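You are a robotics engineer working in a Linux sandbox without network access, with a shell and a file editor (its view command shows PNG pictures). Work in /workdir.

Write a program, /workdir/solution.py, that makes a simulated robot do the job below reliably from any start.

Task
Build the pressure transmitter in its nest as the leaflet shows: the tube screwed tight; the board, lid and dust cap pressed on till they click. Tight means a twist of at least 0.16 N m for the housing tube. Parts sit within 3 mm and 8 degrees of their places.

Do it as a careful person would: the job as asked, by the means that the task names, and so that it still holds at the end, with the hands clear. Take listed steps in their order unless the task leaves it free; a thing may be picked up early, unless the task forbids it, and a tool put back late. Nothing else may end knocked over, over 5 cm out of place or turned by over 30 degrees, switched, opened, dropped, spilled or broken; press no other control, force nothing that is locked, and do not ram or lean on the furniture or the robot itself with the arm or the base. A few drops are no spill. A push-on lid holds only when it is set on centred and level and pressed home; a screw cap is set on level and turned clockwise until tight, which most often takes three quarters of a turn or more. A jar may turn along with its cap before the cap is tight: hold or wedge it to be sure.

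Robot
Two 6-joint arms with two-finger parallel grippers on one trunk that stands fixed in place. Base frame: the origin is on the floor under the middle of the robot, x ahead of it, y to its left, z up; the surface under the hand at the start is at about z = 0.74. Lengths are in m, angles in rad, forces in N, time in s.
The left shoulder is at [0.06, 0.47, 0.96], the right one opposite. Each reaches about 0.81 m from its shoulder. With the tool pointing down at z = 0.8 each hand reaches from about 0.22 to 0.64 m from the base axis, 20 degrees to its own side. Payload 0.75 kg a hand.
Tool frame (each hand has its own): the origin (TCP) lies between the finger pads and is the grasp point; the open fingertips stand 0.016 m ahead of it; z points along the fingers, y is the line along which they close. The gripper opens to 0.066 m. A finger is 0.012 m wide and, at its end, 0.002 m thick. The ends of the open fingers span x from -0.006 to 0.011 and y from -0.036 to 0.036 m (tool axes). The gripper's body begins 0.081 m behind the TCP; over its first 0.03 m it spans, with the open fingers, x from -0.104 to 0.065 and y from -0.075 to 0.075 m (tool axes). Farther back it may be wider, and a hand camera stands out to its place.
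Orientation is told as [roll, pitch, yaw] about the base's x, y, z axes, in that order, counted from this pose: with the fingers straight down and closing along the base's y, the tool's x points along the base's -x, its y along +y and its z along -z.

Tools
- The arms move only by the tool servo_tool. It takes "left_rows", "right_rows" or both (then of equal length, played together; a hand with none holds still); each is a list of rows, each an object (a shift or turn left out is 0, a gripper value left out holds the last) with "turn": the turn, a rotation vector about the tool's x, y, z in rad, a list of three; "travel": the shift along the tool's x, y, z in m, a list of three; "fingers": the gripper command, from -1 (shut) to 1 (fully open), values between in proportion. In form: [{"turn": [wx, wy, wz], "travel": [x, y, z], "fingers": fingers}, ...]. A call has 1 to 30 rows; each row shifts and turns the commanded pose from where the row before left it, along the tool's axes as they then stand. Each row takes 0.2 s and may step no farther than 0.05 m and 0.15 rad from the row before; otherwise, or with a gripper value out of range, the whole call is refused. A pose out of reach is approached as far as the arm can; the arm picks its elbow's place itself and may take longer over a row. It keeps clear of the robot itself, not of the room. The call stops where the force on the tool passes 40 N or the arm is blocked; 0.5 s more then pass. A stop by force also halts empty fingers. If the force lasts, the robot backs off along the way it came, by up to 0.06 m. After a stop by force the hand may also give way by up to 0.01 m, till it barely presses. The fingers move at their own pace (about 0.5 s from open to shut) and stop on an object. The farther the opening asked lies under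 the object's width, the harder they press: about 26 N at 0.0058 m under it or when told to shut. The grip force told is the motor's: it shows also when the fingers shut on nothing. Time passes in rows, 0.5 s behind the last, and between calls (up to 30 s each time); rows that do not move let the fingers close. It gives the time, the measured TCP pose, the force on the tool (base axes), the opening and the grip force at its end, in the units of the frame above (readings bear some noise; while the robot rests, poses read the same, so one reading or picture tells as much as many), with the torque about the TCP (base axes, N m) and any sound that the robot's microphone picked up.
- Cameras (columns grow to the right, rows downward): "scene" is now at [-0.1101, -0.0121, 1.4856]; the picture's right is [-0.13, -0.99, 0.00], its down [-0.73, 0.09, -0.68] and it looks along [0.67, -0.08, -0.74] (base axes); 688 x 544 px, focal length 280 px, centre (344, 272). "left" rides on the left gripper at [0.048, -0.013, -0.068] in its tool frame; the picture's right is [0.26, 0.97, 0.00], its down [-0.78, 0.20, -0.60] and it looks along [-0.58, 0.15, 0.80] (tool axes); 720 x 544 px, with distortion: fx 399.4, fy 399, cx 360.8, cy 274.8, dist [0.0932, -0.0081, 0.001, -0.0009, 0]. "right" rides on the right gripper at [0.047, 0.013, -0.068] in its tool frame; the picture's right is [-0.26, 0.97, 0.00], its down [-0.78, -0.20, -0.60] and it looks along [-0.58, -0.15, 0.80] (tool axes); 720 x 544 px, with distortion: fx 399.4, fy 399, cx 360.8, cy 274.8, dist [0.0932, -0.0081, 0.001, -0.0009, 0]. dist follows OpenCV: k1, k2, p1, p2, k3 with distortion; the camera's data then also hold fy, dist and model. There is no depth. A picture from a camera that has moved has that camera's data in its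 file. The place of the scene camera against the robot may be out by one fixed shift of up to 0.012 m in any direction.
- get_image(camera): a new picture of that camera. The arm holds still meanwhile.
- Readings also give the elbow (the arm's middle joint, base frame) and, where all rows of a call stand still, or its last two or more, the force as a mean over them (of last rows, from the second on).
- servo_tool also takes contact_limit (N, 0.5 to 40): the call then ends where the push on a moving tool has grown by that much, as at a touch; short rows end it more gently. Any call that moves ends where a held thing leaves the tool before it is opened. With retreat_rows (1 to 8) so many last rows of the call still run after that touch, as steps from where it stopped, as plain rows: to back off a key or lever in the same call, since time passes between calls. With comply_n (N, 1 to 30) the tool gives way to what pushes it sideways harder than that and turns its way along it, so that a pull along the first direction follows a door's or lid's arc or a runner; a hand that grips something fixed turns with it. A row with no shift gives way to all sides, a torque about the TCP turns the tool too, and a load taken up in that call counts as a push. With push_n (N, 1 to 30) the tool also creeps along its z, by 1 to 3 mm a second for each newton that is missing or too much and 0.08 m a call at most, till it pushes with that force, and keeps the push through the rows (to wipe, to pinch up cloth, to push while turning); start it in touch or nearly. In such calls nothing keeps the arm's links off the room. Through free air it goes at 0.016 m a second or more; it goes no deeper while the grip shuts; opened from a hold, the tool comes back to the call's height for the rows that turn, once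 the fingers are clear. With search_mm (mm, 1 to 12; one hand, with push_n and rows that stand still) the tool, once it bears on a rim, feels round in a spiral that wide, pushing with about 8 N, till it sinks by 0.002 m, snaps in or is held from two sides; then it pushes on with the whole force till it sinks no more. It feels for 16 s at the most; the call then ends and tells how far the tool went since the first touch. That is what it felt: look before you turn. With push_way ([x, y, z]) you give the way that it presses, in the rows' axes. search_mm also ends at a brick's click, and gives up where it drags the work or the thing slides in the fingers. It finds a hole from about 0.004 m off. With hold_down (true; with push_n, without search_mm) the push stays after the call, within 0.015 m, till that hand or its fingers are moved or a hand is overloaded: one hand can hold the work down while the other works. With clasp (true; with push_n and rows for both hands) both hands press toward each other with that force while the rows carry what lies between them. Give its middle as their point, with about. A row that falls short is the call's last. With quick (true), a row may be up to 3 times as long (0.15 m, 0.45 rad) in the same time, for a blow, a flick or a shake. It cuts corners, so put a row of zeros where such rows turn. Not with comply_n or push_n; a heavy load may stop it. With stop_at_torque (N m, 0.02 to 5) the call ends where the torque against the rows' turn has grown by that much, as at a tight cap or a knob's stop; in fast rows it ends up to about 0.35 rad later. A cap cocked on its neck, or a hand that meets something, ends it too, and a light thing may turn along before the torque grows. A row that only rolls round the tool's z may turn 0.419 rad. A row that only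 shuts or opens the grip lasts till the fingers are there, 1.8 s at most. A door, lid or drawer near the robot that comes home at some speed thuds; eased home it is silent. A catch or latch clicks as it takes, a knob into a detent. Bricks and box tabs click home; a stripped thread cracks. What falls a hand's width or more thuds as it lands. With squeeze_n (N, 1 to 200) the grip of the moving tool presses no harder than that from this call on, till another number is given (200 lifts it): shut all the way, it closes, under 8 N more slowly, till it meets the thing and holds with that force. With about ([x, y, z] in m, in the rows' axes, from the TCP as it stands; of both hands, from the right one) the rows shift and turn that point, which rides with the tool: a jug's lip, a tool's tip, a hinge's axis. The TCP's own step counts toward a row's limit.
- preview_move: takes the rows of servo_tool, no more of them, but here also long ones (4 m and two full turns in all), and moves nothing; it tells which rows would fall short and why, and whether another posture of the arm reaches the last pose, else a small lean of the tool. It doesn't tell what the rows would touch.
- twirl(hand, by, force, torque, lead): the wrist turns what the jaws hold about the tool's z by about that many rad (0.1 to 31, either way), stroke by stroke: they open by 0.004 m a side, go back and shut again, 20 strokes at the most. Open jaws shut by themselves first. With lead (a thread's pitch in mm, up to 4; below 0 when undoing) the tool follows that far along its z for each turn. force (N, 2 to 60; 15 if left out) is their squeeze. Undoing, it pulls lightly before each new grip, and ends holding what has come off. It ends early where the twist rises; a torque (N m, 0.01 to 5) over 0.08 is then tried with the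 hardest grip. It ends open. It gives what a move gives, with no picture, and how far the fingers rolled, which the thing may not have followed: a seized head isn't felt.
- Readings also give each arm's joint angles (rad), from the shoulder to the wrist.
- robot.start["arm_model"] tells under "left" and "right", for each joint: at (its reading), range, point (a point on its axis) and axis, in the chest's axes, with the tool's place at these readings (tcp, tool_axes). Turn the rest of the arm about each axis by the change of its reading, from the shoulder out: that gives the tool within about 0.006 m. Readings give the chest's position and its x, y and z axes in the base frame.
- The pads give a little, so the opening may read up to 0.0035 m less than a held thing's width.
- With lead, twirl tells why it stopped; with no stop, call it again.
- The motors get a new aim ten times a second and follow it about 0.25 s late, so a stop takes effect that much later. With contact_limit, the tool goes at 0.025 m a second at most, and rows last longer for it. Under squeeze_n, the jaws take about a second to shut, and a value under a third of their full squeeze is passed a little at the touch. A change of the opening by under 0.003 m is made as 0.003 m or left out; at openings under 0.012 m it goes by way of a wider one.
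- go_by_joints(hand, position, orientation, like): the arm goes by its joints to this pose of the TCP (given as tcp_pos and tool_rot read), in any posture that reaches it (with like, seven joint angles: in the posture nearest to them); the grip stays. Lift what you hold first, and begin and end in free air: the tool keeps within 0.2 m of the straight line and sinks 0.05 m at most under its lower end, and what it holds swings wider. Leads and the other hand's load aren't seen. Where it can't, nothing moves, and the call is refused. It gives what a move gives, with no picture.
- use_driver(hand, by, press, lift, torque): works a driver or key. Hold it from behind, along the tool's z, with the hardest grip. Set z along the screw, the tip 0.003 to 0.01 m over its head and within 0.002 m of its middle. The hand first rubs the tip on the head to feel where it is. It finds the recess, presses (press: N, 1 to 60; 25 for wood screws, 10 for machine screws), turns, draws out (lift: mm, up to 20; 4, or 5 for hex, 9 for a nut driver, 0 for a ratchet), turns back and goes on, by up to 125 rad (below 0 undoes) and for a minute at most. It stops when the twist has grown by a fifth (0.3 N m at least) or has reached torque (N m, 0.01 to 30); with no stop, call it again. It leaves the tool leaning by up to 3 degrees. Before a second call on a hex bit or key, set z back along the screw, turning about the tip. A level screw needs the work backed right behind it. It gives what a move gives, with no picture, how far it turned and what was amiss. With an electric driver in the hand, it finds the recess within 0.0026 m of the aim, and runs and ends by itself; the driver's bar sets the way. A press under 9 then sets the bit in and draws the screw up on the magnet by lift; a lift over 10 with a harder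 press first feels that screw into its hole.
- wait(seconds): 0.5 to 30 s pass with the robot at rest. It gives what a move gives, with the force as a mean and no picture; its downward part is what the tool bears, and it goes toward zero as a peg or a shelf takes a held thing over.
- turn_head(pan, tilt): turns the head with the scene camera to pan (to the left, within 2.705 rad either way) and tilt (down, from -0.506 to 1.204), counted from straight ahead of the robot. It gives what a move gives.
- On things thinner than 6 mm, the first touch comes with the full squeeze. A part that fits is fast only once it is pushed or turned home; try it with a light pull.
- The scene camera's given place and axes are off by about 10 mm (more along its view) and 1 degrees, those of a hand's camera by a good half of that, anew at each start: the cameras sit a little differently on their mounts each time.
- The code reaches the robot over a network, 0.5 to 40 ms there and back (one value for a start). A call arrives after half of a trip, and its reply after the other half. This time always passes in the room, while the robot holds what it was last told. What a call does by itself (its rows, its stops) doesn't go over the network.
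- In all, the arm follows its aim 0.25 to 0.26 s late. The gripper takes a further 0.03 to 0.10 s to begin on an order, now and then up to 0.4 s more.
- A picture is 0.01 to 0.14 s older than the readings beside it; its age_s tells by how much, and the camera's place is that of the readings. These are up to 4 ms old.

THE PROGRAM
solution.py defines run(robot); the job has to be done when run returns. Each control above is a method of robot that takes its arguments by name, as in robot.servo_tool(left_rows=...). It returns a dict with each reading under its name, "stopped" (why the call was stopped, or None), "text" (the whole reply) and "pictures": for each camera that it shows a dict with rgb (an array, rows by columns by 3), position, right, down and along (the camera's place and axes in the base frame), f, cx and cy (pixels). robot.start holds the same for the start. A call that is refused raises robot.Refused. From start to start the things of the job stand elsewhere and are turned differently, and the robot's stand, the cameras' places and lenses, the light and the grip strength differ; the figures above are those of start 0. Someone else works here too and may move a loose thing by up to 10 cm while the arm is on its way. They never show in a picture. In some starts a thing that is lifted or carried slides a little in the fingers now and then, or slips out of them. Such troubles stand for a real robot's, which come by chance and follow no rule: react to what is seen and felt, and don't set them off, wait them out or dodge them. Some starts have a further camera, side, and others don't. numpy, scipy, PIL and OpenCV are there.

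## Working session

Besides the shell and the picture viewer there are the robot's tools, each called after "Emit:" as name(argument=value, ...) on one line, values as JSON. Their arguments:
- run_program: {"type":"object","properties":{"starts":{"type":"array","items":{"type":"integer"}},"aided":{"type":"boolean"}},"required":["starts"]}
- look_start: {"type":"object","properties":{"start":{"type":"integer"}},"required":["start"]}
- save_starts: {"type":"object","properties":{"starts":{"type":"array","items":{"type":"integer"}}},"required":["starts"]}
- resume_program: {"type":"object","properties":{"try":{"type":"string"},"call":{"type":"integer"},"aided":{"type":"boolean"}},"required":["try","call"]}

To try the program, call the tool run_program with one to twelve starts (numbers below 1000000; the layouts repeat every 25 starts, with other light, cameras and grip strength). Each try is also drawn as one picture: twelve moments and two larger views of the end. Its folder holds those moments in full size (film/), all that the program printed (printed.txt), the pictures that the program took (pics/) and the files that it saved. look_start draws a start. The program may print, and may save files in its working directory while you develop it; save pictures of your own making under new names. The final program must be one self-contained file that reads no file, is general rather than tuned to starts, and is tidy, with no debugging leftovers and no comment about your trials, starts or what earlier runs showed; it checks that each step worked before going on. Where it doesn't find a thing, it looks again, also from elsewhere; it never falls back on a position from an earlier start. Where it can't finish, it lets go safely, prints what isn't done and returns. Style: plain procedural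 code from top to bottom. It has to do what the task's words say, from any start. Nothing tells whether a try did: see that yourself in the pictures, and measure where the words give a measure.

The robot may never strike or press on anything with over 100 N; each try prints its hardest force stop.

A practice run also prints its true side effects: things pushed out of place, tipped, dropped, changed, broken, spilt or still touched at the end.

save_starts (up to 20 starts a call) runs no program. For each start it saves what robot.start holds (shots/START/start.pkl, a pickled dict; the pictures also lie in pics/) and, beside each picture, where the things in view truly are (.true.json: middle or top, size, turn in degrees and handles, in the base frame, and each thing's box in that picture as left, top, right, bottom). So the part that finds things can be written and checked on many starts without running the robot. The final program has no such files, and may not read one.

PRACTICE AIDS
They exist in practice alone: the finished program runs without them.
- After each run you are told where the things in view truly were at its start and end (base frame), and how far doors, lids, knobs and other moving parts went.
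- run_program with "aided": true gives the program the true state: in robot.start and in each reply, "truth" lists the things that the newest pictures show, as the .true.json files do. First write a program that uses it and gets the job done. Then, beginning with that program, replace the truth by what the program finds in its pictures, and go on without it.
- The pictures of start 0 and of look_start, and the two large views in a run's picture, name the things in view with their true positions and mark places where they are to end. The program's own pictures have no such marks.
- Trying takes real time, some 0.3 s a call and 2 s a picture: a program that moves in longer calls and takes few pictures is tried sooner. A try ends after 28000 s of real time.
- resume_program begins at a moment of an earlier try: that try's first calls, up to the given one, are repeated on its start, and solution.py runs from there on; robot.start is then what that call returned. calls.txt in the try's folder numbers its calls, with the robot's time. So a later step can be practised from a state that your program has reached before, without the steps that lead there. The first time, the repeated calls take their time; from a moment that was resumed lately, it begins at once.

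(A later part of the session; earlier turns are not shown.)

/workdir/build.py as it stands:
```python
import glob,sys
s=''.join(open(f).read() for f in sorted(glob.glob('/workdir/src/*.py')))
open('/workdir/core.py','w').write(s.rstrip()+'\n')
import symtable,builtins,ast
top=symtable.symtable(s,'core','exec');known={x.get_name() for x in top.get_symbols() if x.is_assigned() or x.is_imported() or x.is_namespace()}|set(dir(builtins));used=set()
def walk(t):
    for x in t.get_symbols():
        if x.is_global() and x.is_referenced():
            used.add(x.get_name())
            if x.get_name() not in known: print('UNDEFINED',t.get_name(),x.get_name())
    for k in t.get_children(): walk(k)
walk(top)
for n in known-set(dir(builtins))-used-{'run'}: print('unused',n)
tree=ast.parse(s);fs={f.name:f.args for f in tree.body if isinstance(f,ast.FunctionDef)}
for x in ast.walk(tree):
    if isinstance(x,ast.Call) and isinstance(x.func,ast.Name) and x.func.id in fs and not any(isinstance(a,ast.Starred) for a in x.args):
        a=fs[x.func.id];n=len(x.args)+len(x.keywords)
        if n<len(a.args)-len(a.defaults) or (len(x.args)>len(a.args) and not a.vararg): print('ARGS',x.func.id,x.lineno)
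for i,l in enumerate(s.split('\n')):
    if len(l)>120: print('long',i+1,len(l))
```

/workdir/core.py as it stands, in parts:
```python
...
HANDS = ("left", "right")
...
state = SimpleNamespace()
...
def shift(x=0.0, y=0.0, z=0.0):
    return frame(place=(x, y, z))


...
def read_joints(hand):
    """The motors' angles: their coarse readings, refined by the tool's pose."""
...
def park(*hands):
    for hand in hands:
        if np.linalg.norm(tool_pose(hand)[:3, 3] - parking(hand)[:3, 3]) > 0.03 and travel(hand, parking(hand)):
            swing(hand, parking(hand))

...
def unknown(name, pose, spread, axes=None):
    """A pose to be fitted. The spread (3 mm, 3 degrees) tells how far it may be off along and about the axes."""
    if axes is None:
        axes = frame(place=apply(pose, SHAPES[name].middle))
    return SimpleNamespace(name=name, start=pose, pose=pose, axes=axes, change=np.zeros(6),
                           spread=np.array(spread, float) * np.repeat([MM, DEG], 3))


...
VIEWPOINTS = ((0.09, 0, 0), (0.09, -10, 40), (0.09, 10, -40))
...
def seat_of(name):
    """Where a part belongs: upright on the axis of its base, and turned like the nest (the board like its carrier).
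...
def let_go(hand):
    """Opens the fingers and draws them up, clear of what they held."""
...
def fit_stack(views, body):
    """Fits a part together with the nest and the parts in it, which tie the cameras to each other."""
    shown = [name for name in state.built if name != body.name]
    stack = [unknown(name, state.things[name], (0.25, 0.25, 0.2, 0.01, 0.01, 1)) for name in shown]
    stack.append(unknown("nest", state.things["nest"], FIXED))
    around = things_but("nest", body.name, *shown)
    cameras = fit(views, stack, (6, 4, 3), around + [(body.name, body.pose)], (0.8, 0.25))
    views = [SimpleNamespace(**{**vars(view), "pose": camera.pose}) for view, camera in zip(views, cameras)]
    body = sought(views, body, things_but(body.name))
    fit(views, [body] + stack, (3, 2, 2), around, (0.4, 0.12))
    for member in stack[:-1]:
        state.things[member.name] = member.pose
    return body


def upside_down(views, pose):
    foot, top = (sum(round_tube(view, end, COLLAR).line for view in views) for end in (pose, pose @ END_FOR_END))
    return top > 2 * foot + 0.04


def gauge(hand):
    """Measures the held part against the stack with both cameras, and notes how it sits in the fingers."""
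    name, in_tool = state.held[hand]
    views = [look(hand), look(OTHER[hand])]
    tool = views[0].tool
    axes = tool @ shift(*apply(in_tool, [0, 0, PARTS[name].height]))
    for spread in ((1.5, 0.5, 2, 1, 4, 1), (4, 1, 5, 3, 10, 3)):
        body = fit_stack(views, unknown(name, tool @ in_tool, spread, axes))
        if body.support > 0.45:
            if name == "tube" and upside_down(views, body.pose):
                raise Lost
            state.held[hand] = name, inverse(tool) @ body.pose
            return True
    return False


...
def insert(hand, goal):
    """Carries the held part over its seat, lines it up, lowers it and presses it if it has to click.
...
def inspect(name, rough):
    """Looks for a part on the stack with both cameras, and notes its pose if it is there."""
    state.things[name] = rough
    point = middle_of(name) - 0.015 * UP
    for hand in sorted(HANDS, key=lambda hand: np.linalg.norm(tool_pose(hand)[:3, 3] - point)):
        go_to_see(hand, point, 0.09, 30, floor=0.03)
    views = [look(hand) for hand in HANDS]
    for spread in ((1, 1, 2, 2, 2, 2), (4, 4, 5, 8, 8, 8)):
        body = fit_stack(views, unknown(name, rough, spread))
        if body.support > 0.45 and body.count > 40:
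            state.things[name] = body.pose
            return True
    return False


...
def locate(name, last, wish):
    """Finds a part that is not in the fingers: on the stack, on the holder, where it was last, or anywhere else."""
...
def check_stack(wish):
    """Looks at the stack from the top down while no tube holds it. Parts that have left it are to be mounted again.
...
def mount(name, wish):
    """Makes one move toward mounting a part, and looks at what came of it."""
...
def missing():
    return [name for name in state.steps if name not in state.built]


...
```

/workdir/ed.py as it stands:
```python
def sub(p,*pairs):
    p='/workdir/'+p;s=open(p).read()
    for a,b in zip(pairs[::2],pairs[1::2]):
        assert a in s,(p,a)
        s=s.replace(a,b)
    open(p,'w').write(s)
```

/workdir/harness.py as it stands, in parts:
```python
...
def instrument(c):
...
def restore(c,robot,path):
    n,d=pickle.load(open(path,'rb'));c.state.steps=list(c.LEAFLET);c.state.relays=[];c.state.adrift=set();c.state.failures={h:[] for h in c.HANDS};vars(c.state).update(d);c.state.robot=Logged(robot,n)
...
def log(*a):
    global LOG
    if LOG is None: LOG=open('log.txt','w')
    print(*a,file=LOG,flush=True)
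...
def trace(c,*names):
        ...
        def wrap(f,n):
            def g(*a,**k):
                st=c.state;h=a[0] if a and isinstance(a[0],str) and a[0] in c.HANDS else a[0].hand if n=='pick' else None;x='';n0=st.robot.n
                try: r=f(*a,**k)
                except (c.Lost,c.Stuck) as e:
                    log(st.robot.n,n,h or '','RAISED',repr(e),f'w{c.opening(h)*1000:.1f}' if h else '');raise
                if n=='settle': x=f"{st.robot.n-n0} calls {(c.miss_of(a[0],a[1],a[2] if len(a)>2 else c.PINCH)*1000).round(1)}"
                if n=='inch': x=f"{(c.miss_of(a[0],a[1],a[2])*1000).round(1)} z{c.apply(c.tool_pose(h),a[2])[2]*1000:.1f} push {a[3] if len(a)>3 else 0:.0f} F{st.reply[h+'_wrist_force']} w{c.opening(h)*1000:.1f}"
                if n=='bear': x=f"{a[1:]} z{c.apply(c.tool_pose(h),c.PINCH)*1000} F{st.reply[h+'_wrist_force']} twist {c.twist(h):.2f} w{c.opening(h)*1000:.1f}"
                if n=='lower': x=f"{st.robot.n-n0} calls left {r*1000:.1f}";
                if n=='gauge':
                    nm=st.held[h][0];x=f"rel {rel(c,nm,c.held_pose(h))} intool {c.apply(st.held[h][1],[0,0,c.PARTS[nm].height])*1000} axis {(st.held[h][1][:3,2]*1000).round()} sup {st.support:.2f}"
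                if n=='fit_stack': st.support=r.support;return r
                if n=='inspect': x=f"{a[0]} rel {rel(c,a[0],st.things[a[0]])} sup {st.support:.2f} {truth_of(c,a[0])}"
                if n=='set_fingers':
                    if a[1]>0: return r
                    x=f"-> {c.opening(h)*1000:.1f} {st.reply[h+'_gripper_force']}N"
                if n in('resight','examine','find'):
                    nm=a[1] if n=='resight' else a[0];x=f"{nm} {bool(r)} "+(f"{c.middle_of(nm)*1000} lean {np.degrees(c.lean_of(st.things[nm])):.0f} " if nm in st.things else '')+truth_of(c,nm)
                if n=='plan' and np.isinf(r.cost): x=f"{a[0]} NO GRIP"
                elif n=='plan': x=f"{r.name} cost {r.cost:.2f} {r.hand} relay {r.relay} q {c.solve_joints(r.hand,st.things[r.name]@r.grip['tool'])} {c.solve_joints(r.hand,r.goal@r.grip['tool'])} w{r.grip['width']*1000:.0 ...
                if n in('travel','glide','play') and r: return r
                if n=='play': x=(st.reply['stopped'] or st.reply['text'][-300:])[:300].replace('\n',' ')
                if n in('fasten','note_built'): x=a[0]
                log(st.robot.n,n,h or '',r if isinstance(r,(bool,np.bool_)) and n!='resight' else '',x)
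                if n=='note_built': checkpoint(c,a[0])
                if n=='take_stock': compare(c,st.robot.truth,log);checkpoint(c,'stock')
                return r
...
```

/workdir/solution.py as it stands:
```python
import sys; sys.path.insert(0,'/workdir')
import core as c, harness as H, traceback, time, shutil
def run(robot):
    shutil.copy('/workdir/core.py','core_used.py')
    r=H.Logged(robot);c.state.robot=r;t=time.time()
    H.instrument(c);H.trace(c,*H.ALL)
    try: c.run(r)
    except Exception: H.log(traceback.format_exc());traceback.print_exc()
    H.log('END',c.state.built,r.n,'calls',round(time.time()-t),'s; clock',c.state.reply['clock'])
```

```bash
cd /workdir && cat t58.py; cat ed.py; ls runs | tail -20; ls runs/073_start158; sed -n 545,560p runs/071_start158/calls.txt | cut -c1-200
```

```text
import collections,numpy as np
d=collections.defaultdict(list)
for l in open('/workdir/v/top.txt'):
    w=l.split()
    if len(w)>4: d[tuple(w[:3])].append((float(w[3]),int(w[4])))
for k,v in sorted(d.items()): print(k,len(v),'lowest',sorted(v)[:4],'median',np.median(v,0))
def sub(p,*pairs):
    p='/workdir/'+p;s=open(p).read()
    for a,b in zip(pairs[::2],pairs[1::2]):
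        assert a in s,(p,a)
        s=s.replace(a,b)
    open(p,'w').write(s)
070_start144
070_start145
070_start146
070_start147
070_start148
071_start149
071_start150
071_start151
071_start152
071_start153
071_start154
071_start155
071_start156
071_start157
071_start158
071_start159
071_start160
072_start158
073_start156
073_start158
calls.txt
ck_board.pkl
ck_cap.pkl
ck_carrier.pkl
ck_cell.pkl
ck_gasket.pkl
ck_lid.pkl
ck_port.pkl
ck_stock.pkl
ck_tube.pkl
core_used.py
film
film.png
fits
log.txt
pics
printed.txt
replies.pkl
solution.py
545 826.8 s servo_tool
546 827.7 s servo_tool
547 828.8 s servo_tool
548 830.9 s servo_tool
549 831.9 s servo_tool
550 832.8 s servo_tool
551 833.9 s servo_tool
552 835.3 s servo_tool
553 837.6 s servo_tool
554 843.4 s servo_tool
555 844.3 s servo_tool
556 847.4 s servo_tool
557 848.5 s servo_tool
558 849.2 s go_by_joints
559 853.0 s servo_tool
560 858.0 s servo_tool
```

```bash
cd /workdir && cat src/70_plan.py src/30_arm.py
```

```text
# ---------------------------------------------------------------- choosing grips

def part(base, rise, entry, near, height, width, stop=0.0, squeeze=200, weight=0.0, clicks=False):
    return SimpleNamespace(base=base, rise=rise * MM, entry=entry * MM, near=near * MM, height=height * MM,
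                           width=width * MM, stop=stop * MM, squeeze=squeeze, weight=weight, clicks=clicks)


LEAFLET = ("port", "gasket", "cell", "carrier", "board", "tube", "lid", "cap")
# Each part sits on its base, its foot this much higher (rise), and is clear of the stack when lifted by its entry. It
# is gripped at a height, across a width, and lowered to so far above its seat (stop); the stack guides it once it is
# near that. The loaded carrier is the carrier with the board clicked in.
PARTS = {
    "port": part("nest", rise=10.5, entry=25, near=5, height=28, width=41, weight=2.5),
    "gasket": part("port", rise=44.1, entry=10, near=2.5, height=2.2, width=22, stop=2, squeeze=3),
    "cell": part("port", rise=48.8, entry=4, near=2, height=5, width=26),
    "carrier": part("cell", rise=7, entry=7, near=3, height=4.5, width=32),
    "board": part("carrier", rise=11, entry=14, near=4.5, height=25, width=1.6, clicks=True),
    "loaded carrier": part("cell", rise=7, entry=7, near=3, height=4.5, width=32),
    "tube": part("port", rise=34.2, entry=71, near=2.5, height=46, width=40, stop=4.5, weight=2.0),
    "lid": part("tube", rise=73.1, entry=7, near=4, height=10.5, width=40, clicks=True),
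    "cap": part("lid", rise=17, entry=12, near=4.5, height=6, width=17.5, squeeze=15, clicks=True),
}
GAP = 11 * MM
GRIP = np.dtype([("tool", float, (4, 4)), ("width", float), ("cost", float)])


def seat_of(name):
    """Where a part belongs: upright on the axis of its base, and turned like the nest (the board like its carrier).

    The carrier is set a little anticlockwise, since tightening the tube turns the stack by its play in the nest.
    """
    base = state.things[PARTS[name].base]
    yaw = yaw_of(state.things["nest"]) + 2 * DEG * ("carrier" in name)
    if name == "board":
        yaw += wrap(yaw_of(base) - yaw, np.pi)
    return shift(*apply(base, [0, 0, PARTS[name].rise])) @ spin(yaw)


def seats_of(name):
    """The seat with each turn about its axis that the part may have."""
    step = 360 if name == "board" else PERIOD.get(name, 15)
    return np.array([seat_of(name) @ spin(angle * DEG) for angle in range(0, 360, step)])


def lower_corner(slant):
    """The point of the fingertips that is lowest at a slant, which is given in degrees."""
    return PINCH + MM * np.array([np.clip(slant / 4, -5, 5), 0, 1.6])


def pinches(name, lying, azimuth, slant):
    """The ways to pinch a part from a direction: a point of the tool, its place on the part, the width and a cost.

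    The fingers should reach well round a part that lies, and stay above the foot of one that stands. The flat gasket
    is taken with the lower corner of the fingertips. The carrier can also be taken by its posts.
    """
    height, width, cost = PARTS[name].height, PARTS[name].width, 0
    if name == "gasket":
        return [(lower_corner(slant), -1.3 * MM * UP, width, 0), (lower_corner(slant), 0 * UP, width, 3)]
    if name == "port" and azimuth % 60 == 0:
        width, cost = 47.4 * MM, 0.7
    ways = []
    for depth, more in ((0.3 * width, 0), (0.15 * width, 3)) if lying else ((0, 0),):
        tips = 5 * MM * abs(np.sin(slant * DEG)) + (1.8 * MM + depth) * np.cos(slant * DEG)
        ways.append((PINCH - depth * UP, max(height, tips + 0.8 * MM) * UP, width, cost + more))
    if "carrier" in name and azimuth % 180 == 90:
        ways.append((PINCH, 18 * MM * UP, 29.4 * MM, 3))
    if "carrier" in name and azimuth % 180 == 0:
        ways += [(PINCH, MM * np.array([x, 0, 18]), 7.9 * MM, 5) for x in (-12.1, 12.1)]
    return ways


@functools.cache
def grips_of(name, lying):
    """The grips in which the fingers can hold a part, with the tool's pose in the part's frame."""
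    grips, step = [], {"board": 180, "port": 30}.get(name, 15)
    for azimuth, slant in itertools.product(range(0, 360, step), range(-180, 180, 6)):
        for point, place, width, cost in pinches(name, lying, azimuth, slant):
            tool = slanted(azimuth * DEG, slant * DEG, place) @ shift(*-point)
            if apply(inverse(tool), SHAPES[name].corners)[:, 2].min() > -0.058:
                grips.append((tool, width, cost))
    return np.array(grips, GRIP)


def strain(hand, poses):
    """How awkward tool poses are for an arm: more near postures that failed, and without bounds out of reach."""
    joints = solve_joints(hand, poses) - state.errors[hand][:6]
    spare = np.minimum(joints - LOWEST, HIGHEST - joints)
    slant = np.arccos(np.clip(-poses[..., 2, 2], -1, 1))
    cost = ((slant / 0.5) ** 2 + (joints[..., 3] / 0.9) ** 2 + (joints[..., 5] / 1.5) ** 2
            + (np.maximum(1.2 - joints[..., 2], 0) / 0.35) ** 2 + (np.maximum(0.75 - joints[..., 2], 0) / 0.06) ** 2
            + (np.maximum(0.3 - spare, 0) ** 2).sum(-1) * 20
            + sum(3 * np.exp(-((joints - failed) ** 2).sum(-1) / 0.3 ** 2) for failed in state.failures[hand]))
    return np.where((spare > 0.04).all(-1) & (slant < 70 * DEG), cost, np.inf)


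def off_plate(tools, margin):
    """Whether the open fingers stay in front of the robot's plate."""
    return (tools[..., 0, :3] @ finger_points(OPEN).T).min(-1) + tools[..., 0, 3] > PLATE_FRONT + margin


def grip_costs(hand, name, poses, grips, lift=0.03):
    """What each grip costs on a part in each pose: the arm's strain, there and higher up, and any lack of room."""
    tools = poses[:, None] @ grips["tool"]
    cost = np.where((np.abs(tools[..., 2, 1]) < 0.55) & (tools[..., 2, 2] < 0), (tools[..., 2, 1] / 0.2) ** 2, np.inf)
    able = np.isfinite(cost)
    if able.any():
        cost[able] += (strain(hand, tools[able]) + strain(hand, shift(z=lift) @ tools[able])) / 2
    widths = np.broadcast_to(grips["width"], cost.shape)
    heights, least = height_map((name, *state.built)), (-0.7 if name == "gasket" else 0.3) * MM
    for width in np.unique(widths[np.isfinite(cost)]):
        able = np.isfinite(cost) & (widths == width)
        fingers = finger_points(width, width + GAP)
        near, far = (headroom(heights, tools[able], fingers, margin) for margin in (2 * MM, 6 * MM))
        body = headroom(height_map((name,)), tools[able], BODY_POINTS, 8 * MM)
        cramped = headroom(state.furniture, tools[able], BODY_POINTS, 24 * MM) < 15 * MM
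        free = (near > least) & (body > 5 * MM) & off_plate(tools[able], 10 * MM)
        cost[able] += np.where(free, 0, np.inf) + 1.5 * (far < least - MM) + 5 * cramped
    return cost


def skewed(name, pose, skew):
    return about(middle_of(name, pose), spin(skew)) @ pose


def plan_move(name, start, goals, lift, onward=0.0, skew=0.0):
    """The cheapest way to take a part from a pose to one of the goals, each of which may have an onward cost.

    With a skew, the fingers come down askew and turn the part by that much as they shut.
    """
    start = skewed(name, start, skew)
    grips, best = grips_of(name, leaning(start)), SimpleNamespace(cost=np.inf)
    for hand in HANDS:
        costs = grips["cost"] + grip_costs(hand, name, start[None], grips)[0]
        able = np.isfinite(costs)
        if able.any():
            costs = costs[able] + 1.3 * grip_costs(hand, name, goals, grips[able], lift) + np.reshape(onward, (-1, 1))
            goal, grip = np.unravel_index(costs.argmin(), costs.shape)
            if costs[goal, grip] < best.cost:
                best = SimpleNamespace(cost=costs[goal, grip], name=name, hand=hand, grip=grips[able][grip],
                                       start=start, goal=goals[goal], skew=skew, relay=False)
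    return best


def free_rests(name, lean):
    """Poses of a part on places of the mat with room around them: one in the middle and one on each side."""
    places = np.array(list(itertools.product(np.arange(0.28, 0.5, 0.01), np.arange(-0.4, 0.4, 0.01), [BENCH])))
    room = height_at(room_around(name), places) - SHAPES[name].radius
    best = [(np.minimum(room, 0.05) - 0.15 * np.linalg.norm(places - (0.38, y, BENCH), axis=1)).argmax()
            for y in (0, 0.2, -0.2)]
    return np.array([resting(name, lean, yaw * DEG, place) for place in places[best] for yaw in range(0, 360, 30)])


@contextlib.contextmanager
def foreseen(name):
    """For a while, takes the parts before this one to stand in the nest already."""
    things, built = state.things, state.built
    state.things, state.built = dict(things), state.steps[:state.steps.index(name)]
    for earlier in state.built[len(built):]:
        state.things[earlier] = seat_of(earlier)
    yield
    state.things, state.built = things, built


def plan_seating(name, start):
    return plan_move(name, start, seats_of(name), PARTS[name].entry + 0.014)


def plan_relay(name):
    """The best move of a part to a free place on the mat, counting what it will cost to seat it from there.

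    A part that has fallen over may have to be laid another way round before it can be stood up, or be let go while
    it still leans a little.
    """
    start, rests = state.things[name], free_rests(name, RESTS[name][0])
    with foreseen(name):
        onward = [min(plan_seating(name, rest).cost, 40) for rest in rests]
    move = plan_move(name, start, rests, 0.03, onward)
    for lean in [30] * ("carrier" in name) + RESTS[name][1:]:
        if move.cost > 40 and lean < lean_of(start) / DEG + 10:
            more = free_rests(name, lean)
            onward += [5 + plan_move(name, rest, rests, 0.03, onward).cost for rest in more]
            rests = np.r_[rests, more]
            move = plan_move(name, start, rests, 0.03, onward)
    for skew in (-20, 20):
        if np.isinf(move.cost) and leaning(start):
            move = plan_move(name, start, rests, 0.03, onward, skew * DEG)
    move.relay = True
    return move


def hemmed_in(name):
    """Whether the stack will have grown in the way of nearly every grip on a part when its turn comes."""
    def count():
        grips = grips_of(name, leaning(state.things[name]))
        return sum((grip_costs(hand, name, state.things[name][None], grips) < 20).sum() for hand in HANDS)

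    now = count()
    with foreseen(name):
        return count() < min(8, now / 2)


def plan(name):
    """The next move toward seating a part; its cost is without bounds if there is no grip.

    It goes to its seat or, where that is awkward, to a better place on the mat. Later parts that the stack would hem
    in, and any that leave no room for the fingers, are set aside first.
    """
    later = [other for other in state.steps[state.steps.index(name) + 1:]
             if other not in ON_HOLDER and state.relays.count(other) < 2]
    for other in later:
        if hemmed_in(other) and np.isfinite((move := plan_relay(other)).cost):
            return move
    move = plan_seating(name, state.things[name])
    if move.cost > 12 and name != "board" and (relay := plan_relay(name)).cost + 3 < move.cost:
        move = relay
    for other in sorted(later, key=lambda other: np.linalg.norm(middle_of(other) - middle_of(name))):
        if np.isinf(move.cost) and np.linalg.norm(middle_of(other) - middle_of(name)) < 0.12:
            move = plan_relay(other)
    return move

# ---------------------------------------------------------------- arms
# Joints: waist, shoulder, elbow, forearm roll, wrist pitch, wrist roll, counted alike for both arms.

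SHOULDER = {hand: np.array([0.06, 0.47 * SIDE[hand], 0.96]) for hand in HANDS}
UPPER_ARM, FOREARM, HAND_LENGTH = np.array([0.05955, 0, 0.3]), 0.3, 0.2
DOWN = np.diag([-1.0, 1.0, -1.0])
FLANGE = turn([0, -np.pi / 2, 0]) @ DOWN
LOWEST = np.array([-1.8, -1.0, 0.47, -2.6, 0.22, -2.9])
HIGHEST = np.array([1.8, 1.19, 2.9, 2.6, 2.1, 2.9])
STIFFNESS = np.array([250.0, 280.0, 230.0, 25.0, 45.0, 10.0])
MIRROR = {hand: np.array([-side, 1, 1, -side, 1, -side]) for hand, side in SIDE.items()}
OPEN = 0.066
PINCH = np.array([3.5, 0, 16]) * MM


def chain(hand, joints):
    """The tool's pose, the joints' axes and a point on each."""
    axes, points = [], []
    rotation, place = np.eye(3), SHOULDER[hand]
    links = (np.zeros(3), UPPER_ARM, [FOREARM, 0, 0], np.zeros(3), np.zeros(3), [HAND_LENGTH, 0, 0])
    for axis, angle, link in zip((2, 1, 1, 0, 1, 0), joints - [0, 0, np.pi / 2, 0, 0, 0], links):
        axes.append(rotation[:, axis])
        points.append(place)
        rotation = rotation @ turn(np.eye(3)[axis] * angle)
        place = place + rotation @ link
    return frame(rotation @ FLANGE, place), np.array(axes), np.array(points)


def jacobian(hand, joints, point):
    _, axes, points = chain(hand, joints)
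    return np.vstack([np.cross(axes, point - points).T, axes.T])


def solve_joints(hand, poses):
    """The joint angles for one tool pose or many; out of reach the elbow reads 0."""
    wrist = poses[..., :3, 3] - HAND_LENGTH * poses[..., :3, 2] - SHOULDER[hand]
    waist = np.arctan2(wrist[..., 1], wrist[..., 0])
    span, upper = np.linalg.norm(wrist, axis=-1), np.linalg.norm(UPPER_ARM)
    bend = np.arccos(np.clip((span ** 2 - upper ** 2 - FOREARM ** 2) / (2 * upper * FOREARM), -1, 1))
    crook = np.arctan2(UPPER_ARM[0], UPPER_ARM[2])
    shoulder = np.arccos(wrist[..., 2] / span) - crook - np.arctan2(FOREARM * np.sin(bend),
                                                                    upper + FOREARM * np.cos(bend))
    elbow = bend + crook
    forearm = Rotation.from_euler("ZY", np.c_[waist.ravel(), (shoulder + elbow).ravel() - np.pi / 2]).inv()
    m = forearm.as_matrix().reshape(waist.shape + (3, 3)) @ poses[..., :3, :3] @ FLANGE.T
    return np.stack([waist, shoulder, np.where(bend > 0, elbow, 0), np.arctan2(m[..., 1, 0], -m[..., 2, 0]),
                     np.arccos(np.clip(m[..., 0, 0], -1, 1)), np.arctan2(m[..., 0, 1], m[..., 0, 2])], -1)


def levers(hand, joints):
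    """How far the hand's weight hangs out from each joint."""
    tool = chain(hand, joints)[0]
    return -jacobian(hand, joints, apply(tool, [0, 0, -0.12]))[2]


def true_joints(hand, joints, errors=None):
    """The links' angles at these motor readings: each is off by a constant and sags with its lever."""
    errors = state.errors[hand] if errors is None else errors
    return joints + errors[:6] + errors[6:12] * (levers(hand, joints) - [0, 0.4, 0.25, 0, 0, 0])


def motor_joints(hand, tool):
    joints = solve_joints(hand, tool)
    motors = joints - state.errors[hand][:6]
    return np.clip(motors - (true_joints(hand, motors) - joints), -3, HIGHEST + 0.03)


def read_pose(reply, hand):
    return frame(Rotation.from_euler("xyz", reply[hand + "_tool_rot"]).as_matrix() @ DOWN, reply[hand + "_tcp_pos"])


def read_joints(hand):
    """The motors' angles: their coarse readings, refined by the tool's pose."""
    joints = np.delete(state.reply[hand + "_joint angles"], 2) * MIRROR[hand]
    rough, read = chain(hand, joints)[0], read_pose(state.reply, hand)
    miss = np.r_[read[:3, 3] - rough[:3, 3], change_of(read @ inverse(rough))[3:]]
    weights = np.array([8, 8, 8, 0.6, 0.6, 0.6])
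    rates = weights[:, None] * jacobian(hand, joints, rough[:3, 3])
    return joints + np.linalg.solve(rates.T @ rates + np.eye(6), rates.T @ (weights * miss))


def tool_pose(hand):
    return chain(hand, true_joints(hand, read_joints(hand)))[0]


def opening(hand):
    return state.reply[hand + "_opening"]


def reachable(hand, poses):
    joints = solve_joints(hand, poses) - state.errors[hand][:6]
    return ((joints > LOWEST) & (joints < HIGHEST)).all(-1)


def bearing(hand, point):
    return np.arctan2(point[1] - SHOULDER[hand][1], point[0] - SHOULDER[hand][0])


def slanted(heading, slant, place=(0, 0, 0)):
    """A tool pose whose fingers lean from straight down toward a heading, the camera behind them."""
    return frame(turn([0, 0, heading]) @ turn([0, -slant, 0]) @ DOWN, place)


def play(hand, aims, step=0.03, fingers=None, **options):
    """Sends the motors through these joint aims. The commanded pose is kept track of."""
    rows, joints = [], state.aim[hand]
    pose = chain(hand, joints)[0]
    for aim in aims:
        count = 1
        while True:
            poses = [chain(hand, joints + (aim - joints) * (i + 1) / count)[0] for i in range(count)]
            moves = np.array([change_of(inverse(a) @ b) for a, b in zip([pose] + poses, poses)])
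            excess = max(np.linalg.norm(moves[:, :3], axis=1).max() / step,
                         np.linalg.norm(moves[:, 3:], axis=1).max() / min(0.14, 6 * step))
            if excess <= 1:
                break
            count = int(np.ceil(count * excess))
        rows += [{"travel": move[:3].tolist(), "turn": move[3:].tolist()} for move in moves]
        joints, pose = aim, poses[-1]
    if fingers is not None:
        rows[0]["fingers"] = float(np.clip(2 * fingers / OPEN - 1, -1, 1))
    state.aim[hand], way = joints, joints - state.aim[hand]
    for first in range(0, len(rows), 30):
        state.reply = state.robot.servo_tool(**{hand + "_rows": rows[first:first + 30]}, **options)
        state.clicks += any(sound in state.reply["text"].partition("heard:")[2] for sound in ("snap", "click"))
        stopped = state.reply["stopped"]
        if stopped or "out of reach" in state.reply["text"]:
            state.aim[hand] = read_joints(hand) if stopped else aim_for(hand, read_joints(hand), way)
            state.adrift.add(hand)
            if stopped and "left the tool" in stopped and hand in state.held:
                raise Lost
            return False
    return True


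def give(hand, joints, force):
    """How far the joints yield to a force on the fingertips."""
    return jacobian(hand, joints, apply(chain(hand, joints)[0], PINCH))[:3].T @ force / STIFFNESS


def lags(hand, joints):
    """How far each joint trails its aim while it slides backward (row 0) and forward (row 1)."""
    lever = levers(hand, joints)
    weight = PARTS[state.held[hand][0]].weight if hand in state.held else 0
    return (MM * np.array([[3, 72 * lever[1], 16, 3.5, 6, 4.5], [-2.5, 14 * lever[1], -3, -3.5, -6, -4.5]])
            + give(hand, joints, -weight * UP) + state.lag_change[hand])


def learn_lags(hand, goal, way):
    miss = np.clip(read_joints(hand) - goal, -5 * MM, 5 * MM)
    state.lag_change[hand] = np.clip(state.lag_change[hand] + 0.3 * np.array([miss * (way < 0), miss * (way > 0)]),
                                     -15 * MM, 15 * MM)


def aim_for(hand, goal, way):
    """An aim that leads each moving joint by its friction, and leaves the others in the middle of their play."""
    back, forward = lags(hand, goal)
    return goal - (back + forward + np.sign(way) * (forward - back)) / 2


def follow(hand, goals, step=0.03, **options):
    """Takes the motors through these joint goals."""
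    aims = [aim_for(hand, goal, goal - last) for last, goal in zip([read_joints(hand)] + goals, goals)]
    return play(hand, aims + aims[-1:], step, **options)


def glide(hand, goal, step=0.03, **options):
    """Moves the tool along a straight line."""
    start = tool_pose(hand)
    move = change_of(inverse(start) @ goal)
    count = int(max(np.linalg.norm(move[:3]) / step, np.linalg.norm(move[3:]) / min(0.14, 6 * step)) * 1.15) + 1
    return follow(hand, [motor_joints(hand, blend(start, goal, (i + 1) / count)) for i in range(count)], step,
                  **options)


def miss_of(hand, goal, point):
    """The shift of a point of the tool, and the turn, that are left to a goal pose."""
    tool = tool_pose(hand)
    return np.r_[apply(goal, point) - apply(tool, point), change_of(goal @ inverse(tool))[3:]]


def inch(hand, goal, point, push=0.0, learn=True):
    """One small step, with a push downward. Joints that would hardly move stay, and the others make up for them."""
    joints = read_joints(hand)
    weights = 1 / (MM * np.array([0.15, 0.15, 0.5, 8, 8, 8]))
    rates = weights[:, None] * jacobian(hand, true_joints(hand, joints), apply(tool_pose(hand), point))
    miss = weights * np.clip(miss_of(hand, goal, point), *np.outer([-1, 1], np.repeat([8 * MM, 5 * DEG], 3)))
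    free = np.ones(6, bool)
    for least in ([0, 0, 8, 0, 0, 0], [1.2, 1.5, 0, 0, 0, 0], [0, 0, 0, 1, 1, 6], np.zeros(6)):
        move = np.zeros(6)
        move[free] = np.linalg.lstsq(rates[:, free], miss, rcond=None)[0]
        free &= np.abs(move) >= MM * np.array(least)
    move /= max(1, np.abs(move).max() / 0.12)
    aim = aim_for(hand, joints + move, move) + give(hand, joints, -push * UP)
    done = play(hand, [aim, aim])
    if done and learn:
        learn_lags(hand, joints + move, move)
    return done


def settle(hand, goal, point=PINCH, within=0.6 * MM, tries=10):
    """Brings a point of the tool to rest on its goal. Each try scatters anew, so the wish is eased as they go."""
    def there():
        return np.linalg.norm(miss_of(hand, goal, point) * [1, 1, 0.4, 0.02, 0.02, 0.02]) < within * (1 + count / tries)

    if not reachable(hand, goal):
        return False
    anchor(hand)
    for count in range(2 * tries):
        if there() and bear(hand, 0) and there():
            return True
        if not inch(hand, goal, point):
            return False
    return np.linalg.norm(miss_of(hand, goal, point)[:3]) < 4 * MM


def bear(hand, push, torque=0.0):
    """Stays in place, bearing down with a force and twisting clockwise about the upright with a torque."""
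    joints = read_joints(hand)
    yielded = give(hand, joints, -push * UP) - chain(hand, joints)[1][:, 2] * torque / STIFFNESS
    return play(hand, [aim_for(hand, joints, np.where(np.abs(yielded) > 2 * MM, yielded, 0)) + yielded] * 3)


def set_fingers(hand, width, squeeze=200):
    return play(hand, [state.aim[hand]], fingers=width, squeeze_n=squeeze)


def swing(hand, goal):
    """Goes by the joints through free air. This also fixes the commanded pose anew."""
    joints = motor_joints(hand, goal)
    joints = joints - lags(hand, joints).mean(0)
    pose = chain(hand, joints)[0]
    try:
        state.reply = state.robot.go_by_joints(
            hand=hand, position=pose[:3, 3].tolist(), like=np.insert(joints * MIRROR[hand], 2, 0).tolist(),
            orientation=Rotation.from_matrix(pose[:3, :3] @ DOWN).as_euler("xyz").tolist())
    except state.robot.Refused:
        return follow(hand, [joints])
    if state.reply["stopped"]:
        state.aim[hand] = read_joints(hand)
        state.adrift.add(hand)
        return False
    state.aim[hand] = joints
    state.adrift.discard(hand)
    return True


def anchor(hand):
    """After a stop the commanded pose is known only roughly; it is fixed anew where the tool is."""
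    if hand in state.adrift:
        swing(hand, tool_pose(hand))
```

```bash
cd /workdir && python3 t58.py; cat t55.py; cat runs/072_start158/solution.py | head -40; cat runs/072_start158/log.txt | head
```

```text
('gauge', 'board', 'carrier') 16 lowest [(0.57, 458), (0.6, 477), (0.61, 437), (0.63, 441)] median [  0.685 445.5  ]
('gauge', 'carrier', 'cell') 16 lowest [(0.73, 126), (0.75, 97), (0.77, 116), (0.77, 167)] median [  0.905 157.5  ]
('gauge', 'cell', 'gasket') 20 lowest [(0.71, 38), (0.75, 65), (0.76, 74), (0.82, 73)] median [ 0.92 73.  ]
('gauge', 'gasket', 'port') 17 lowest [(0.49, 550), (0.54, 529), (0.69, 706), (0.7, 724)] median [  0.75 719.  ]
('gauge', 'port', 'port') 16 lowest [(0.7, 902), (0.7, 904), (0.71, 846), (0.71, 978)] median [7.400e-01 9.515e+02]
('gauge', 'tube', 'board') 17 lowest [(0.0, 0), (0.65, 26), (0.67, 39), (0.7, 66)] median [ 0.89 39.  ]
('inspect', 'board', 'carrier') 8 lowest [(0.52, 338), (0.78, 332), (0.8, 316), (0.84, 319)] median [  0.84 321.5 ]
('inspect', 'carrier', 'cell') 8 lowest [(0.73, 56), (0.85, 53), (0.94, 53), (0.96, 51)] median [ 0.97 53.  ]
('inspect', 'cell', 'gasket') 8 lowest [(0.65, 43), (0.7, 43), (0.8, 41), (0.82, 40)] median [ 0.87 42.5 ]
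('inspect', 'gasket', 'port') 9 lowest [(0.67, 467), (0.71, 465), (0.71, 500), (0.72, 474)] median [  0.73 474.  ]
('inspect', 'port', 'port') 8 lowest [(0.73, 530), (0.74, 481), (0.76, 471), (0.76, 486)] median [  0.77 483.5 ]
('inspect', 'tube', 'board') 8 lowest [(0.0, 0), (0.0, 0), (0.0, 0), (0.0, 0)] median [0. 0.]
import sys,pickle,core_071 as c,harness as H,numpy as np
r=H.Replay(f'runs/{sys.argv[1]}/replies.pkl');ft=c.fit;keep=[]
def f(v,b,*a,**k):
    x=ft(v,b,*a,**k)
    if sys._getframe(1).f_code.co_name=='fit_stack' and a[0][0]==3:
        print(sys._getframe(2).f_code.co_name,b[0].name,b[-2].name,round(b[-2].support,2),b[-2].count,sys.argv[1],r.i,flush=True)
        if b[0].name=='board' and sys._getframe(2).f_code.co_name=='inspect': pickle.dump(([type(w)(**{**vars(w),'pose':cam.pose}) for w,cam in zip(v,x)],{m.name:m.pose for m in b}),open(f'v/unit_{sys.argv[1]}.pkl','wb'))
        if b[0].name=='tube' and sys._getframe(2).f_code.co_name=='inspect': raise SystemExit
    return x
c.fit=f
try: c.run(r)
except SystemExit as e: print(e,file=sys.stderr)
def run(robot):
    print(robot.start['stopped']); print(robot.start['text'])cat: runs/072_start158/log.txt: No such file or directory
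```

```bash
cd /workdir && python3 - <<'E'
from ed import sub
sub('src/82_insert.py',
'''    """Fits a part together with the nest and the parts in it, which tie the cameras to each other."""
''','''    """Fits a part together with the nest and the parts in it, which tie the cameras to each other.

    Returns the fitted part, and whether the upper parts of the stack are still seen in their places.
    """
''',
'''        state.things[member.name] = member.pose
    return body
''','''        state.things[member.name] = member.pose
    return body, "tube" in shown or all(member.count < 30 or member.support > 0.25 for member in stack[-3:-1])
''',
'''        body = fit_stack(views, unknown(name, tool @ in_tool, spread, axes))
        if body.support > 0.45:
            if name == "tube" and upside_down(views, body.pose):
''','''        body, whole = fit_stack(views, unknown(name, tool @ in_tool, spread, axes))
        if body.support > 0.45:
            if not whole or name == "tube" and upside_down(views, body.pose):
''',
'''        body = fit_stack(views, unknown(name, rough, spread))
''','''        body = fit_stack(views, unknown(name, rough, spread))[0]
''')
sub('harness.py',"if n=='fit_stack': st.support=r.support;return r","if n=='fit_stack':\n                    st.support=r[0].support\n                    if not r[1]: log(st.robot.n,'STACK NOT WHOLE')\n                    return r")
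E
python3 build.py
cat > exp3.py <<'E'
import sys; sys.path.insert(0,'/workdir')
import core as c, harness as H, numpy as np, pickle, traceback
from core import *
def run(robot):
    H.restore(c,robot,'/workdir/runs/073_start158/ck_board.pkl');state.reply=robot.start;H.instrument(c);H.trace(c,*H.ALL,'scan','check_stack','locate')
    try:
        for h in HANDS:
            state.aim[h]=read_joints(h);state.adrift.add(h)
        H.log(robot.start['text'])
        state.things['tube']=shift(z=0.08)@seat_of('tube')
        c.let_go('right')
        c.locate('tube',state.things['tube'],VIEWPOINTS[0])
        c.check_stack(VIEWPOINTS[0])
        for wish in VIEWPOINTS*6:
            if missing(): c.mount(missing()[0],wish)
    except Exception: H.log(traceback.format_exc())
    park(*HANDS)
    H.log('END',state.built)
E
cp exp3.py solution.py; cat runs/072_start158/printed.txt | head -30
```

```text
stopped in row 22 (right hand): the held thing left the tool; the commanded pose is now the measured one
clock: 843.4
left_tcp_pos: [0.2938, 0.4594, 1.0003]
left_tool_rot: [0.045, 0.029, -0.164]
left_wrist_force: [1.0, -0.2, -0.4]
left_torque: [0.01, -0.04, 0.01]
left_opening: 0.0657
left_gripper_force: 0.1
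left_joint angles: [0.086, -0.375, 0.0, 2.152, -0.047, 1.393, -0.072]
left_elbow: [0.0062, 0.4748, 1.2608]
right_tcp_pos: [0.4324, 0.0034, 0.9427]
right_tool_rot: [0.033, -0.909, 0.007]
right_wrist_force: [-1.1, -4.4, -0.3]
right_torque: [0.12, 0.01, 0.14]
right_opening: 0.0
right_gripper_force: 26.1
right_joint angles: [1.138, 0.651, 0.0, 1.25, -0.986, 0.995, 1.58]
right_elbow: [0.156, -0.2619, 1.1629]
right joints allow a turn about the tool's z of: [1.396, -4.538]
chest position: [-0.0002, -0.0, 0.9601]
chest axes: [[1.0, 0.0, 0.0], [0.0, 1.0, 0.0], [0.0, 0.0, 1.0]]
head pan, tilt: [0.0, 0.951]
stopped in row 22 (right hand): the held thing left the tool; the commanded pose is now the measured one
```

Emit:
resume_program(try="071_start158", call=554, aided=true)

```text
start 158: the program ran to its end; ended at 1977 s after 435 calls; force stops 0; side effects: none; picture: runs/074_start158/film.png
truly, at the start (base frame, m): pressure port middle [0.251, 0.208, 0.764], turned 75.0 degrees; measuring cell middle [0.341, 0.02, 0.747], turned 51.0 degrees; board carrier middle [0.339, 0.33, 0.752], turned -67.0 degrees; circuit board middle [0.394, 0.153, 0.781], turned -64.0 degrees; housing tube middle [0.541, -0.104, 0.761], turned -55.0 degrees; connector lid middle [0.534, 0.01, 0.754], turned -133.0 degrees; dust cap middle [0.497, -0.198, 0.748], turned -172.0 degrees; parts holder middle [0.374, 0.194, 0.757], turned -64.0 degrees; brass bush middle [0.725, 0.478, 0.755], turned 180.0 degrees; transmitter leaflet middle [0.738, 0.064, 0.873], turned -81.0 degrees; brass bush middle [0.726, 0.52, 0.755], turned 180.0 degrees
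truly, at the end (base frame, m): pressure port middle [0.45, 0.0, 0.777], turned -90.0 degrees; measuring cell middle [0.45, 0.0, 0.807], turned 32.0 degrees; board carrier middle [0.234, 0.037, 0.754], turned 170.0 degrees; circuit board middle [0.237, 0.053, 0.748], turned 170.0 degrees; housing tube middle [0.895, -0.419, 0.761], turned -27.0 degrees; connector lid middle [0.332, -0.065, 0.755], turned -163.0 degrees; parts holder middle [0.375, 0.193, 0.757], turned -64.0 degrees
```

```bash
cd /workdir && grep -v -E '^[0-9]+ (inch|settle|bear)' runs/074_start158/log.txt | tail -n +22 | cut -c1-220
```

```text
stopped in row 21 (right hand): the held thing left the tool; the commanded pose is now the measured one
586 inspect  False tube rel [0.2 0.3 4.6 0.  0.  0. ] sup 0.34 TRUE [ 895 -419  761] yaw -27.0 tilt 91
590 examine   tube False TRUE [ 895 -419  761] yaw -27.0 tilt 91
595 examine   tube False TRUE [ 895 -419  761] yaw -27.0 tilt 91
599 examine   tube False TRUE [ 895 -419  761] yaw -27.0 tilt 91
601 examine   tube False TRUE [ 895 -419  761] yaw -27.0 tilt 91
603 scan   
607 examine   tube False TRUE [ 895 -419  761] yaw -27.0 tilt 91
611 examine   tube False TRUE [ 895 -419  761] yaw -27.0 tilt 91
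613 examine   tube False TRUE [ 895 -419  761] yaw -27.0 tilt 91
615 scan   
619 examine   tube False TRUE [ 895 -419  761] yaw -27.0 tilt 91
623 examine   tube False TRUE [ 895 -419  761] yaw -27.0 tilt 91
625 examine   tube False TRUE [ 895 -419  761] yaw -27.0 tilt 91
627 scan   
631 scan   
633 scan   
637 scan   
643 examine   tube False TRUE [ 895 -419  761] yaw -27.0 tilt 91
643 scan   
647 scan   
653 examine   tube False TRUE [ 895 -419  761] yaw -27.0 tilt 91
653 scan   
659 examine   tube False TRUE [ 895 -419  761] yaw -27.0 tilt 91
659 scan   
663 scan   
665 scan   
669 scan   
673 scan   
677 scan   
683 examine   tube False TRUE [ 895 -419  761] yaw -27.0 tilt 91
683 scan   
689 examine   tube False TRUE [ 895 -419  761] yaw -27.0 tilt 91
689 scan   
693 scan   
695 scan   
701 examine   tube False TRUE [ 895 -419  761] yaw -27.0 tilt 91
701 scan   
705 scan   
709 scan   
715 examine   tube False TRUE [ 895 -419  761] yaw -27.0 tilt 91
715 scan   
721 examine   tube False TRUE [ 895 -419  761] yaw -27.0 tilt 91
721 scan   
725 scan   
727 scan   
731 scan   
735 scan   
739 scan   
745 examine   tube False TRUE [ 895 -419  761] yaw -27.0 tilt 91
745 scan   
751 examine   tube True [ 449.04 -766.21  760.46] lean 92 TRUE [ 895 -419  761] yaw -27.0 tilt 91
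751 scan   
751 find   tube True [ 449.04 -766.21  760.46] lean 92 TRUE [ 895 -419  761] yaw -27.0 tilt 91
751 locate   
755 inspect  False loaded carrier rel [ 0.3 -0.2 -0.2  0.   0.   0. ] sup 0.19 
759 examine   loaded carrier False 
764 examine   loaded carrier True [235.59  44.05 749.62] lean 112 
764 find   loaded carrier True [235.59  44.05 749.62] lean 112 
764 locate   
768 inspect  True cell rel [ 0.2  0.2  0.1  2.7 -1.6  0. ] sup 0.99 TRUE [450   0 807] yaw 32.0 tilt 0
768 locate   
768 note_built   cell
== checkpoint cell after call 768
768 check_stack   
775 examine   tube False [ 449.04 -766.21  760.46] lean 92 TRUE [ 895 -419  761] yaw -27.0 tilt 91
780 examine   tube False TRUE [ 895 -419  761] yaw -27.0 tilt 91
784 examine   tube False TRUE [ 895 -419  761] yaw -27.0 tilt 91
786 examine   tube False TRUE [ 895 -419  761] yaw -27.0 tilt 91
790 examine   tube False TRUE [ 895 -419  761] yaw -27.0 tilt 91
790 scan   
794 examine   tube False TRUE [ 895 -419  761] yaw -27.0 tilt 91
798 examine   tube False TRUE [ 895 -419  761] yaw -27.0 tilt 91
800 examine   tube False TRUE [ 895 -419  761] yaw -27.0 tilt 91
802 scan   
806 examine   tube False TRUE [ 895 -419  761] yaw -27.0 tilt 91
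810 examine   tube False TRUE [ 895 -419  761] yaw -27.0 tilt 91
812 examine   tube False TRUE [ 895 -419  761] yaw -27.0 tilt 91
816 examine   tube False TRUE [ 895 -419  761] yaw -27.0 tilt 91
816 scan   
820 scan   
822 scan   
826 scan   
832 examine   tube False TRUE [ 895 -419  761] yaw -27.0 tilt 91
832 scan   
838 examine   tube False TRUE [ 895 -419  761] yaw -27.0 tilt 91
838 scan   
844 examine   tube False TRUE [ 895 -419  761] yaw -27.0 tilt 91
844 scan   
850 examine   tube False TRUE [ 895 -419  761] yaw -27.0 tilt 91
850 scan   
854 scan   
856 scan   
860 scan   
864 scan   
868 scan   
874 examine   tube False TRUE [ 895 -419  761] yaw -27.0 tilt 91
874 scan   
880 examine   tube False TRUE [ 895 -419  761] yaw -27.0 tilt 91
880 scan   
884 scan   
886 scan   
892 examine   tube False TRUE [ 895 -419  761] yaw -27.0 tilt 91
892 scan   
896 scan   
900 scan   
906 examine   tube False TRUE [ 895 -419  761] yaw -27.0 tilt 91
906 scan   
912 examine   tube False TRUE [ 895 -419  761] yaw -27.0 tilt 91
912 scan   
916 scan   
918 scan   
922 scan   
926 scan   
930 scan   
936 examine   tube False TRUE [ 895 -419  761] yaw -27.0 tilt 91
936 scan   
942 examine   tube False TRUE [ 895 -419  761] yaw -27.0 tilt 91
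942 scan   
950 examine   tube False TRUE [ 895 -419  761] yaw -27.0 tilt 91
950 scan   
956 examine   tube False TRUE [ 895 -419  761] yaw -27.0 tilt 91
956 scan   
960 scan   
964 scan   
968 scan   
974 examine   tube False TRUE [ 895 -419  761] yaw -27.0 tilt 91
974 scan   
980 examine   tube False TRUE [ 895 -419  761] yaw -27.0 tilt 91
980 scan   
984 scan   
986 scan   
990 scan   
994 scan   
998 scan   
1004 examine   tube False TRUE [ 895 -419  761] yaw -27.0 tilt 91
1004 scan   
1010 examine   tube False TRUE [ 895 -419  761] yaw -27.0 tilt 91
1010 scan   
1010 find  RAISED Stuck('the tube was not found') 
Traceback (most recent call last):
  File "solution.py", line 15, in run
    if missing(): c.mount(missing()[0],wish)
                  ~~~~~~~^^^^^^^^^^^^^^^^^^^
  File "/workdir/core.py", line 2006, in mount
    check_bench()
    ~~~~~~~~~~~^^
  File "/workdir/core.py", line 1278, in check_bench
    find(name)
    ~~~~^^^^^^
  File "/workdir/harness.py", line 103, in g
    try: r=f(*a,**k)
           ~^^^^^^^^
  File "/workdir/core.py", line 1257, in find
    raise Stuck(f"the {name} was not found")
core.Stuck: the tube was not found

END ['port', 'gasket', 'cell']
```

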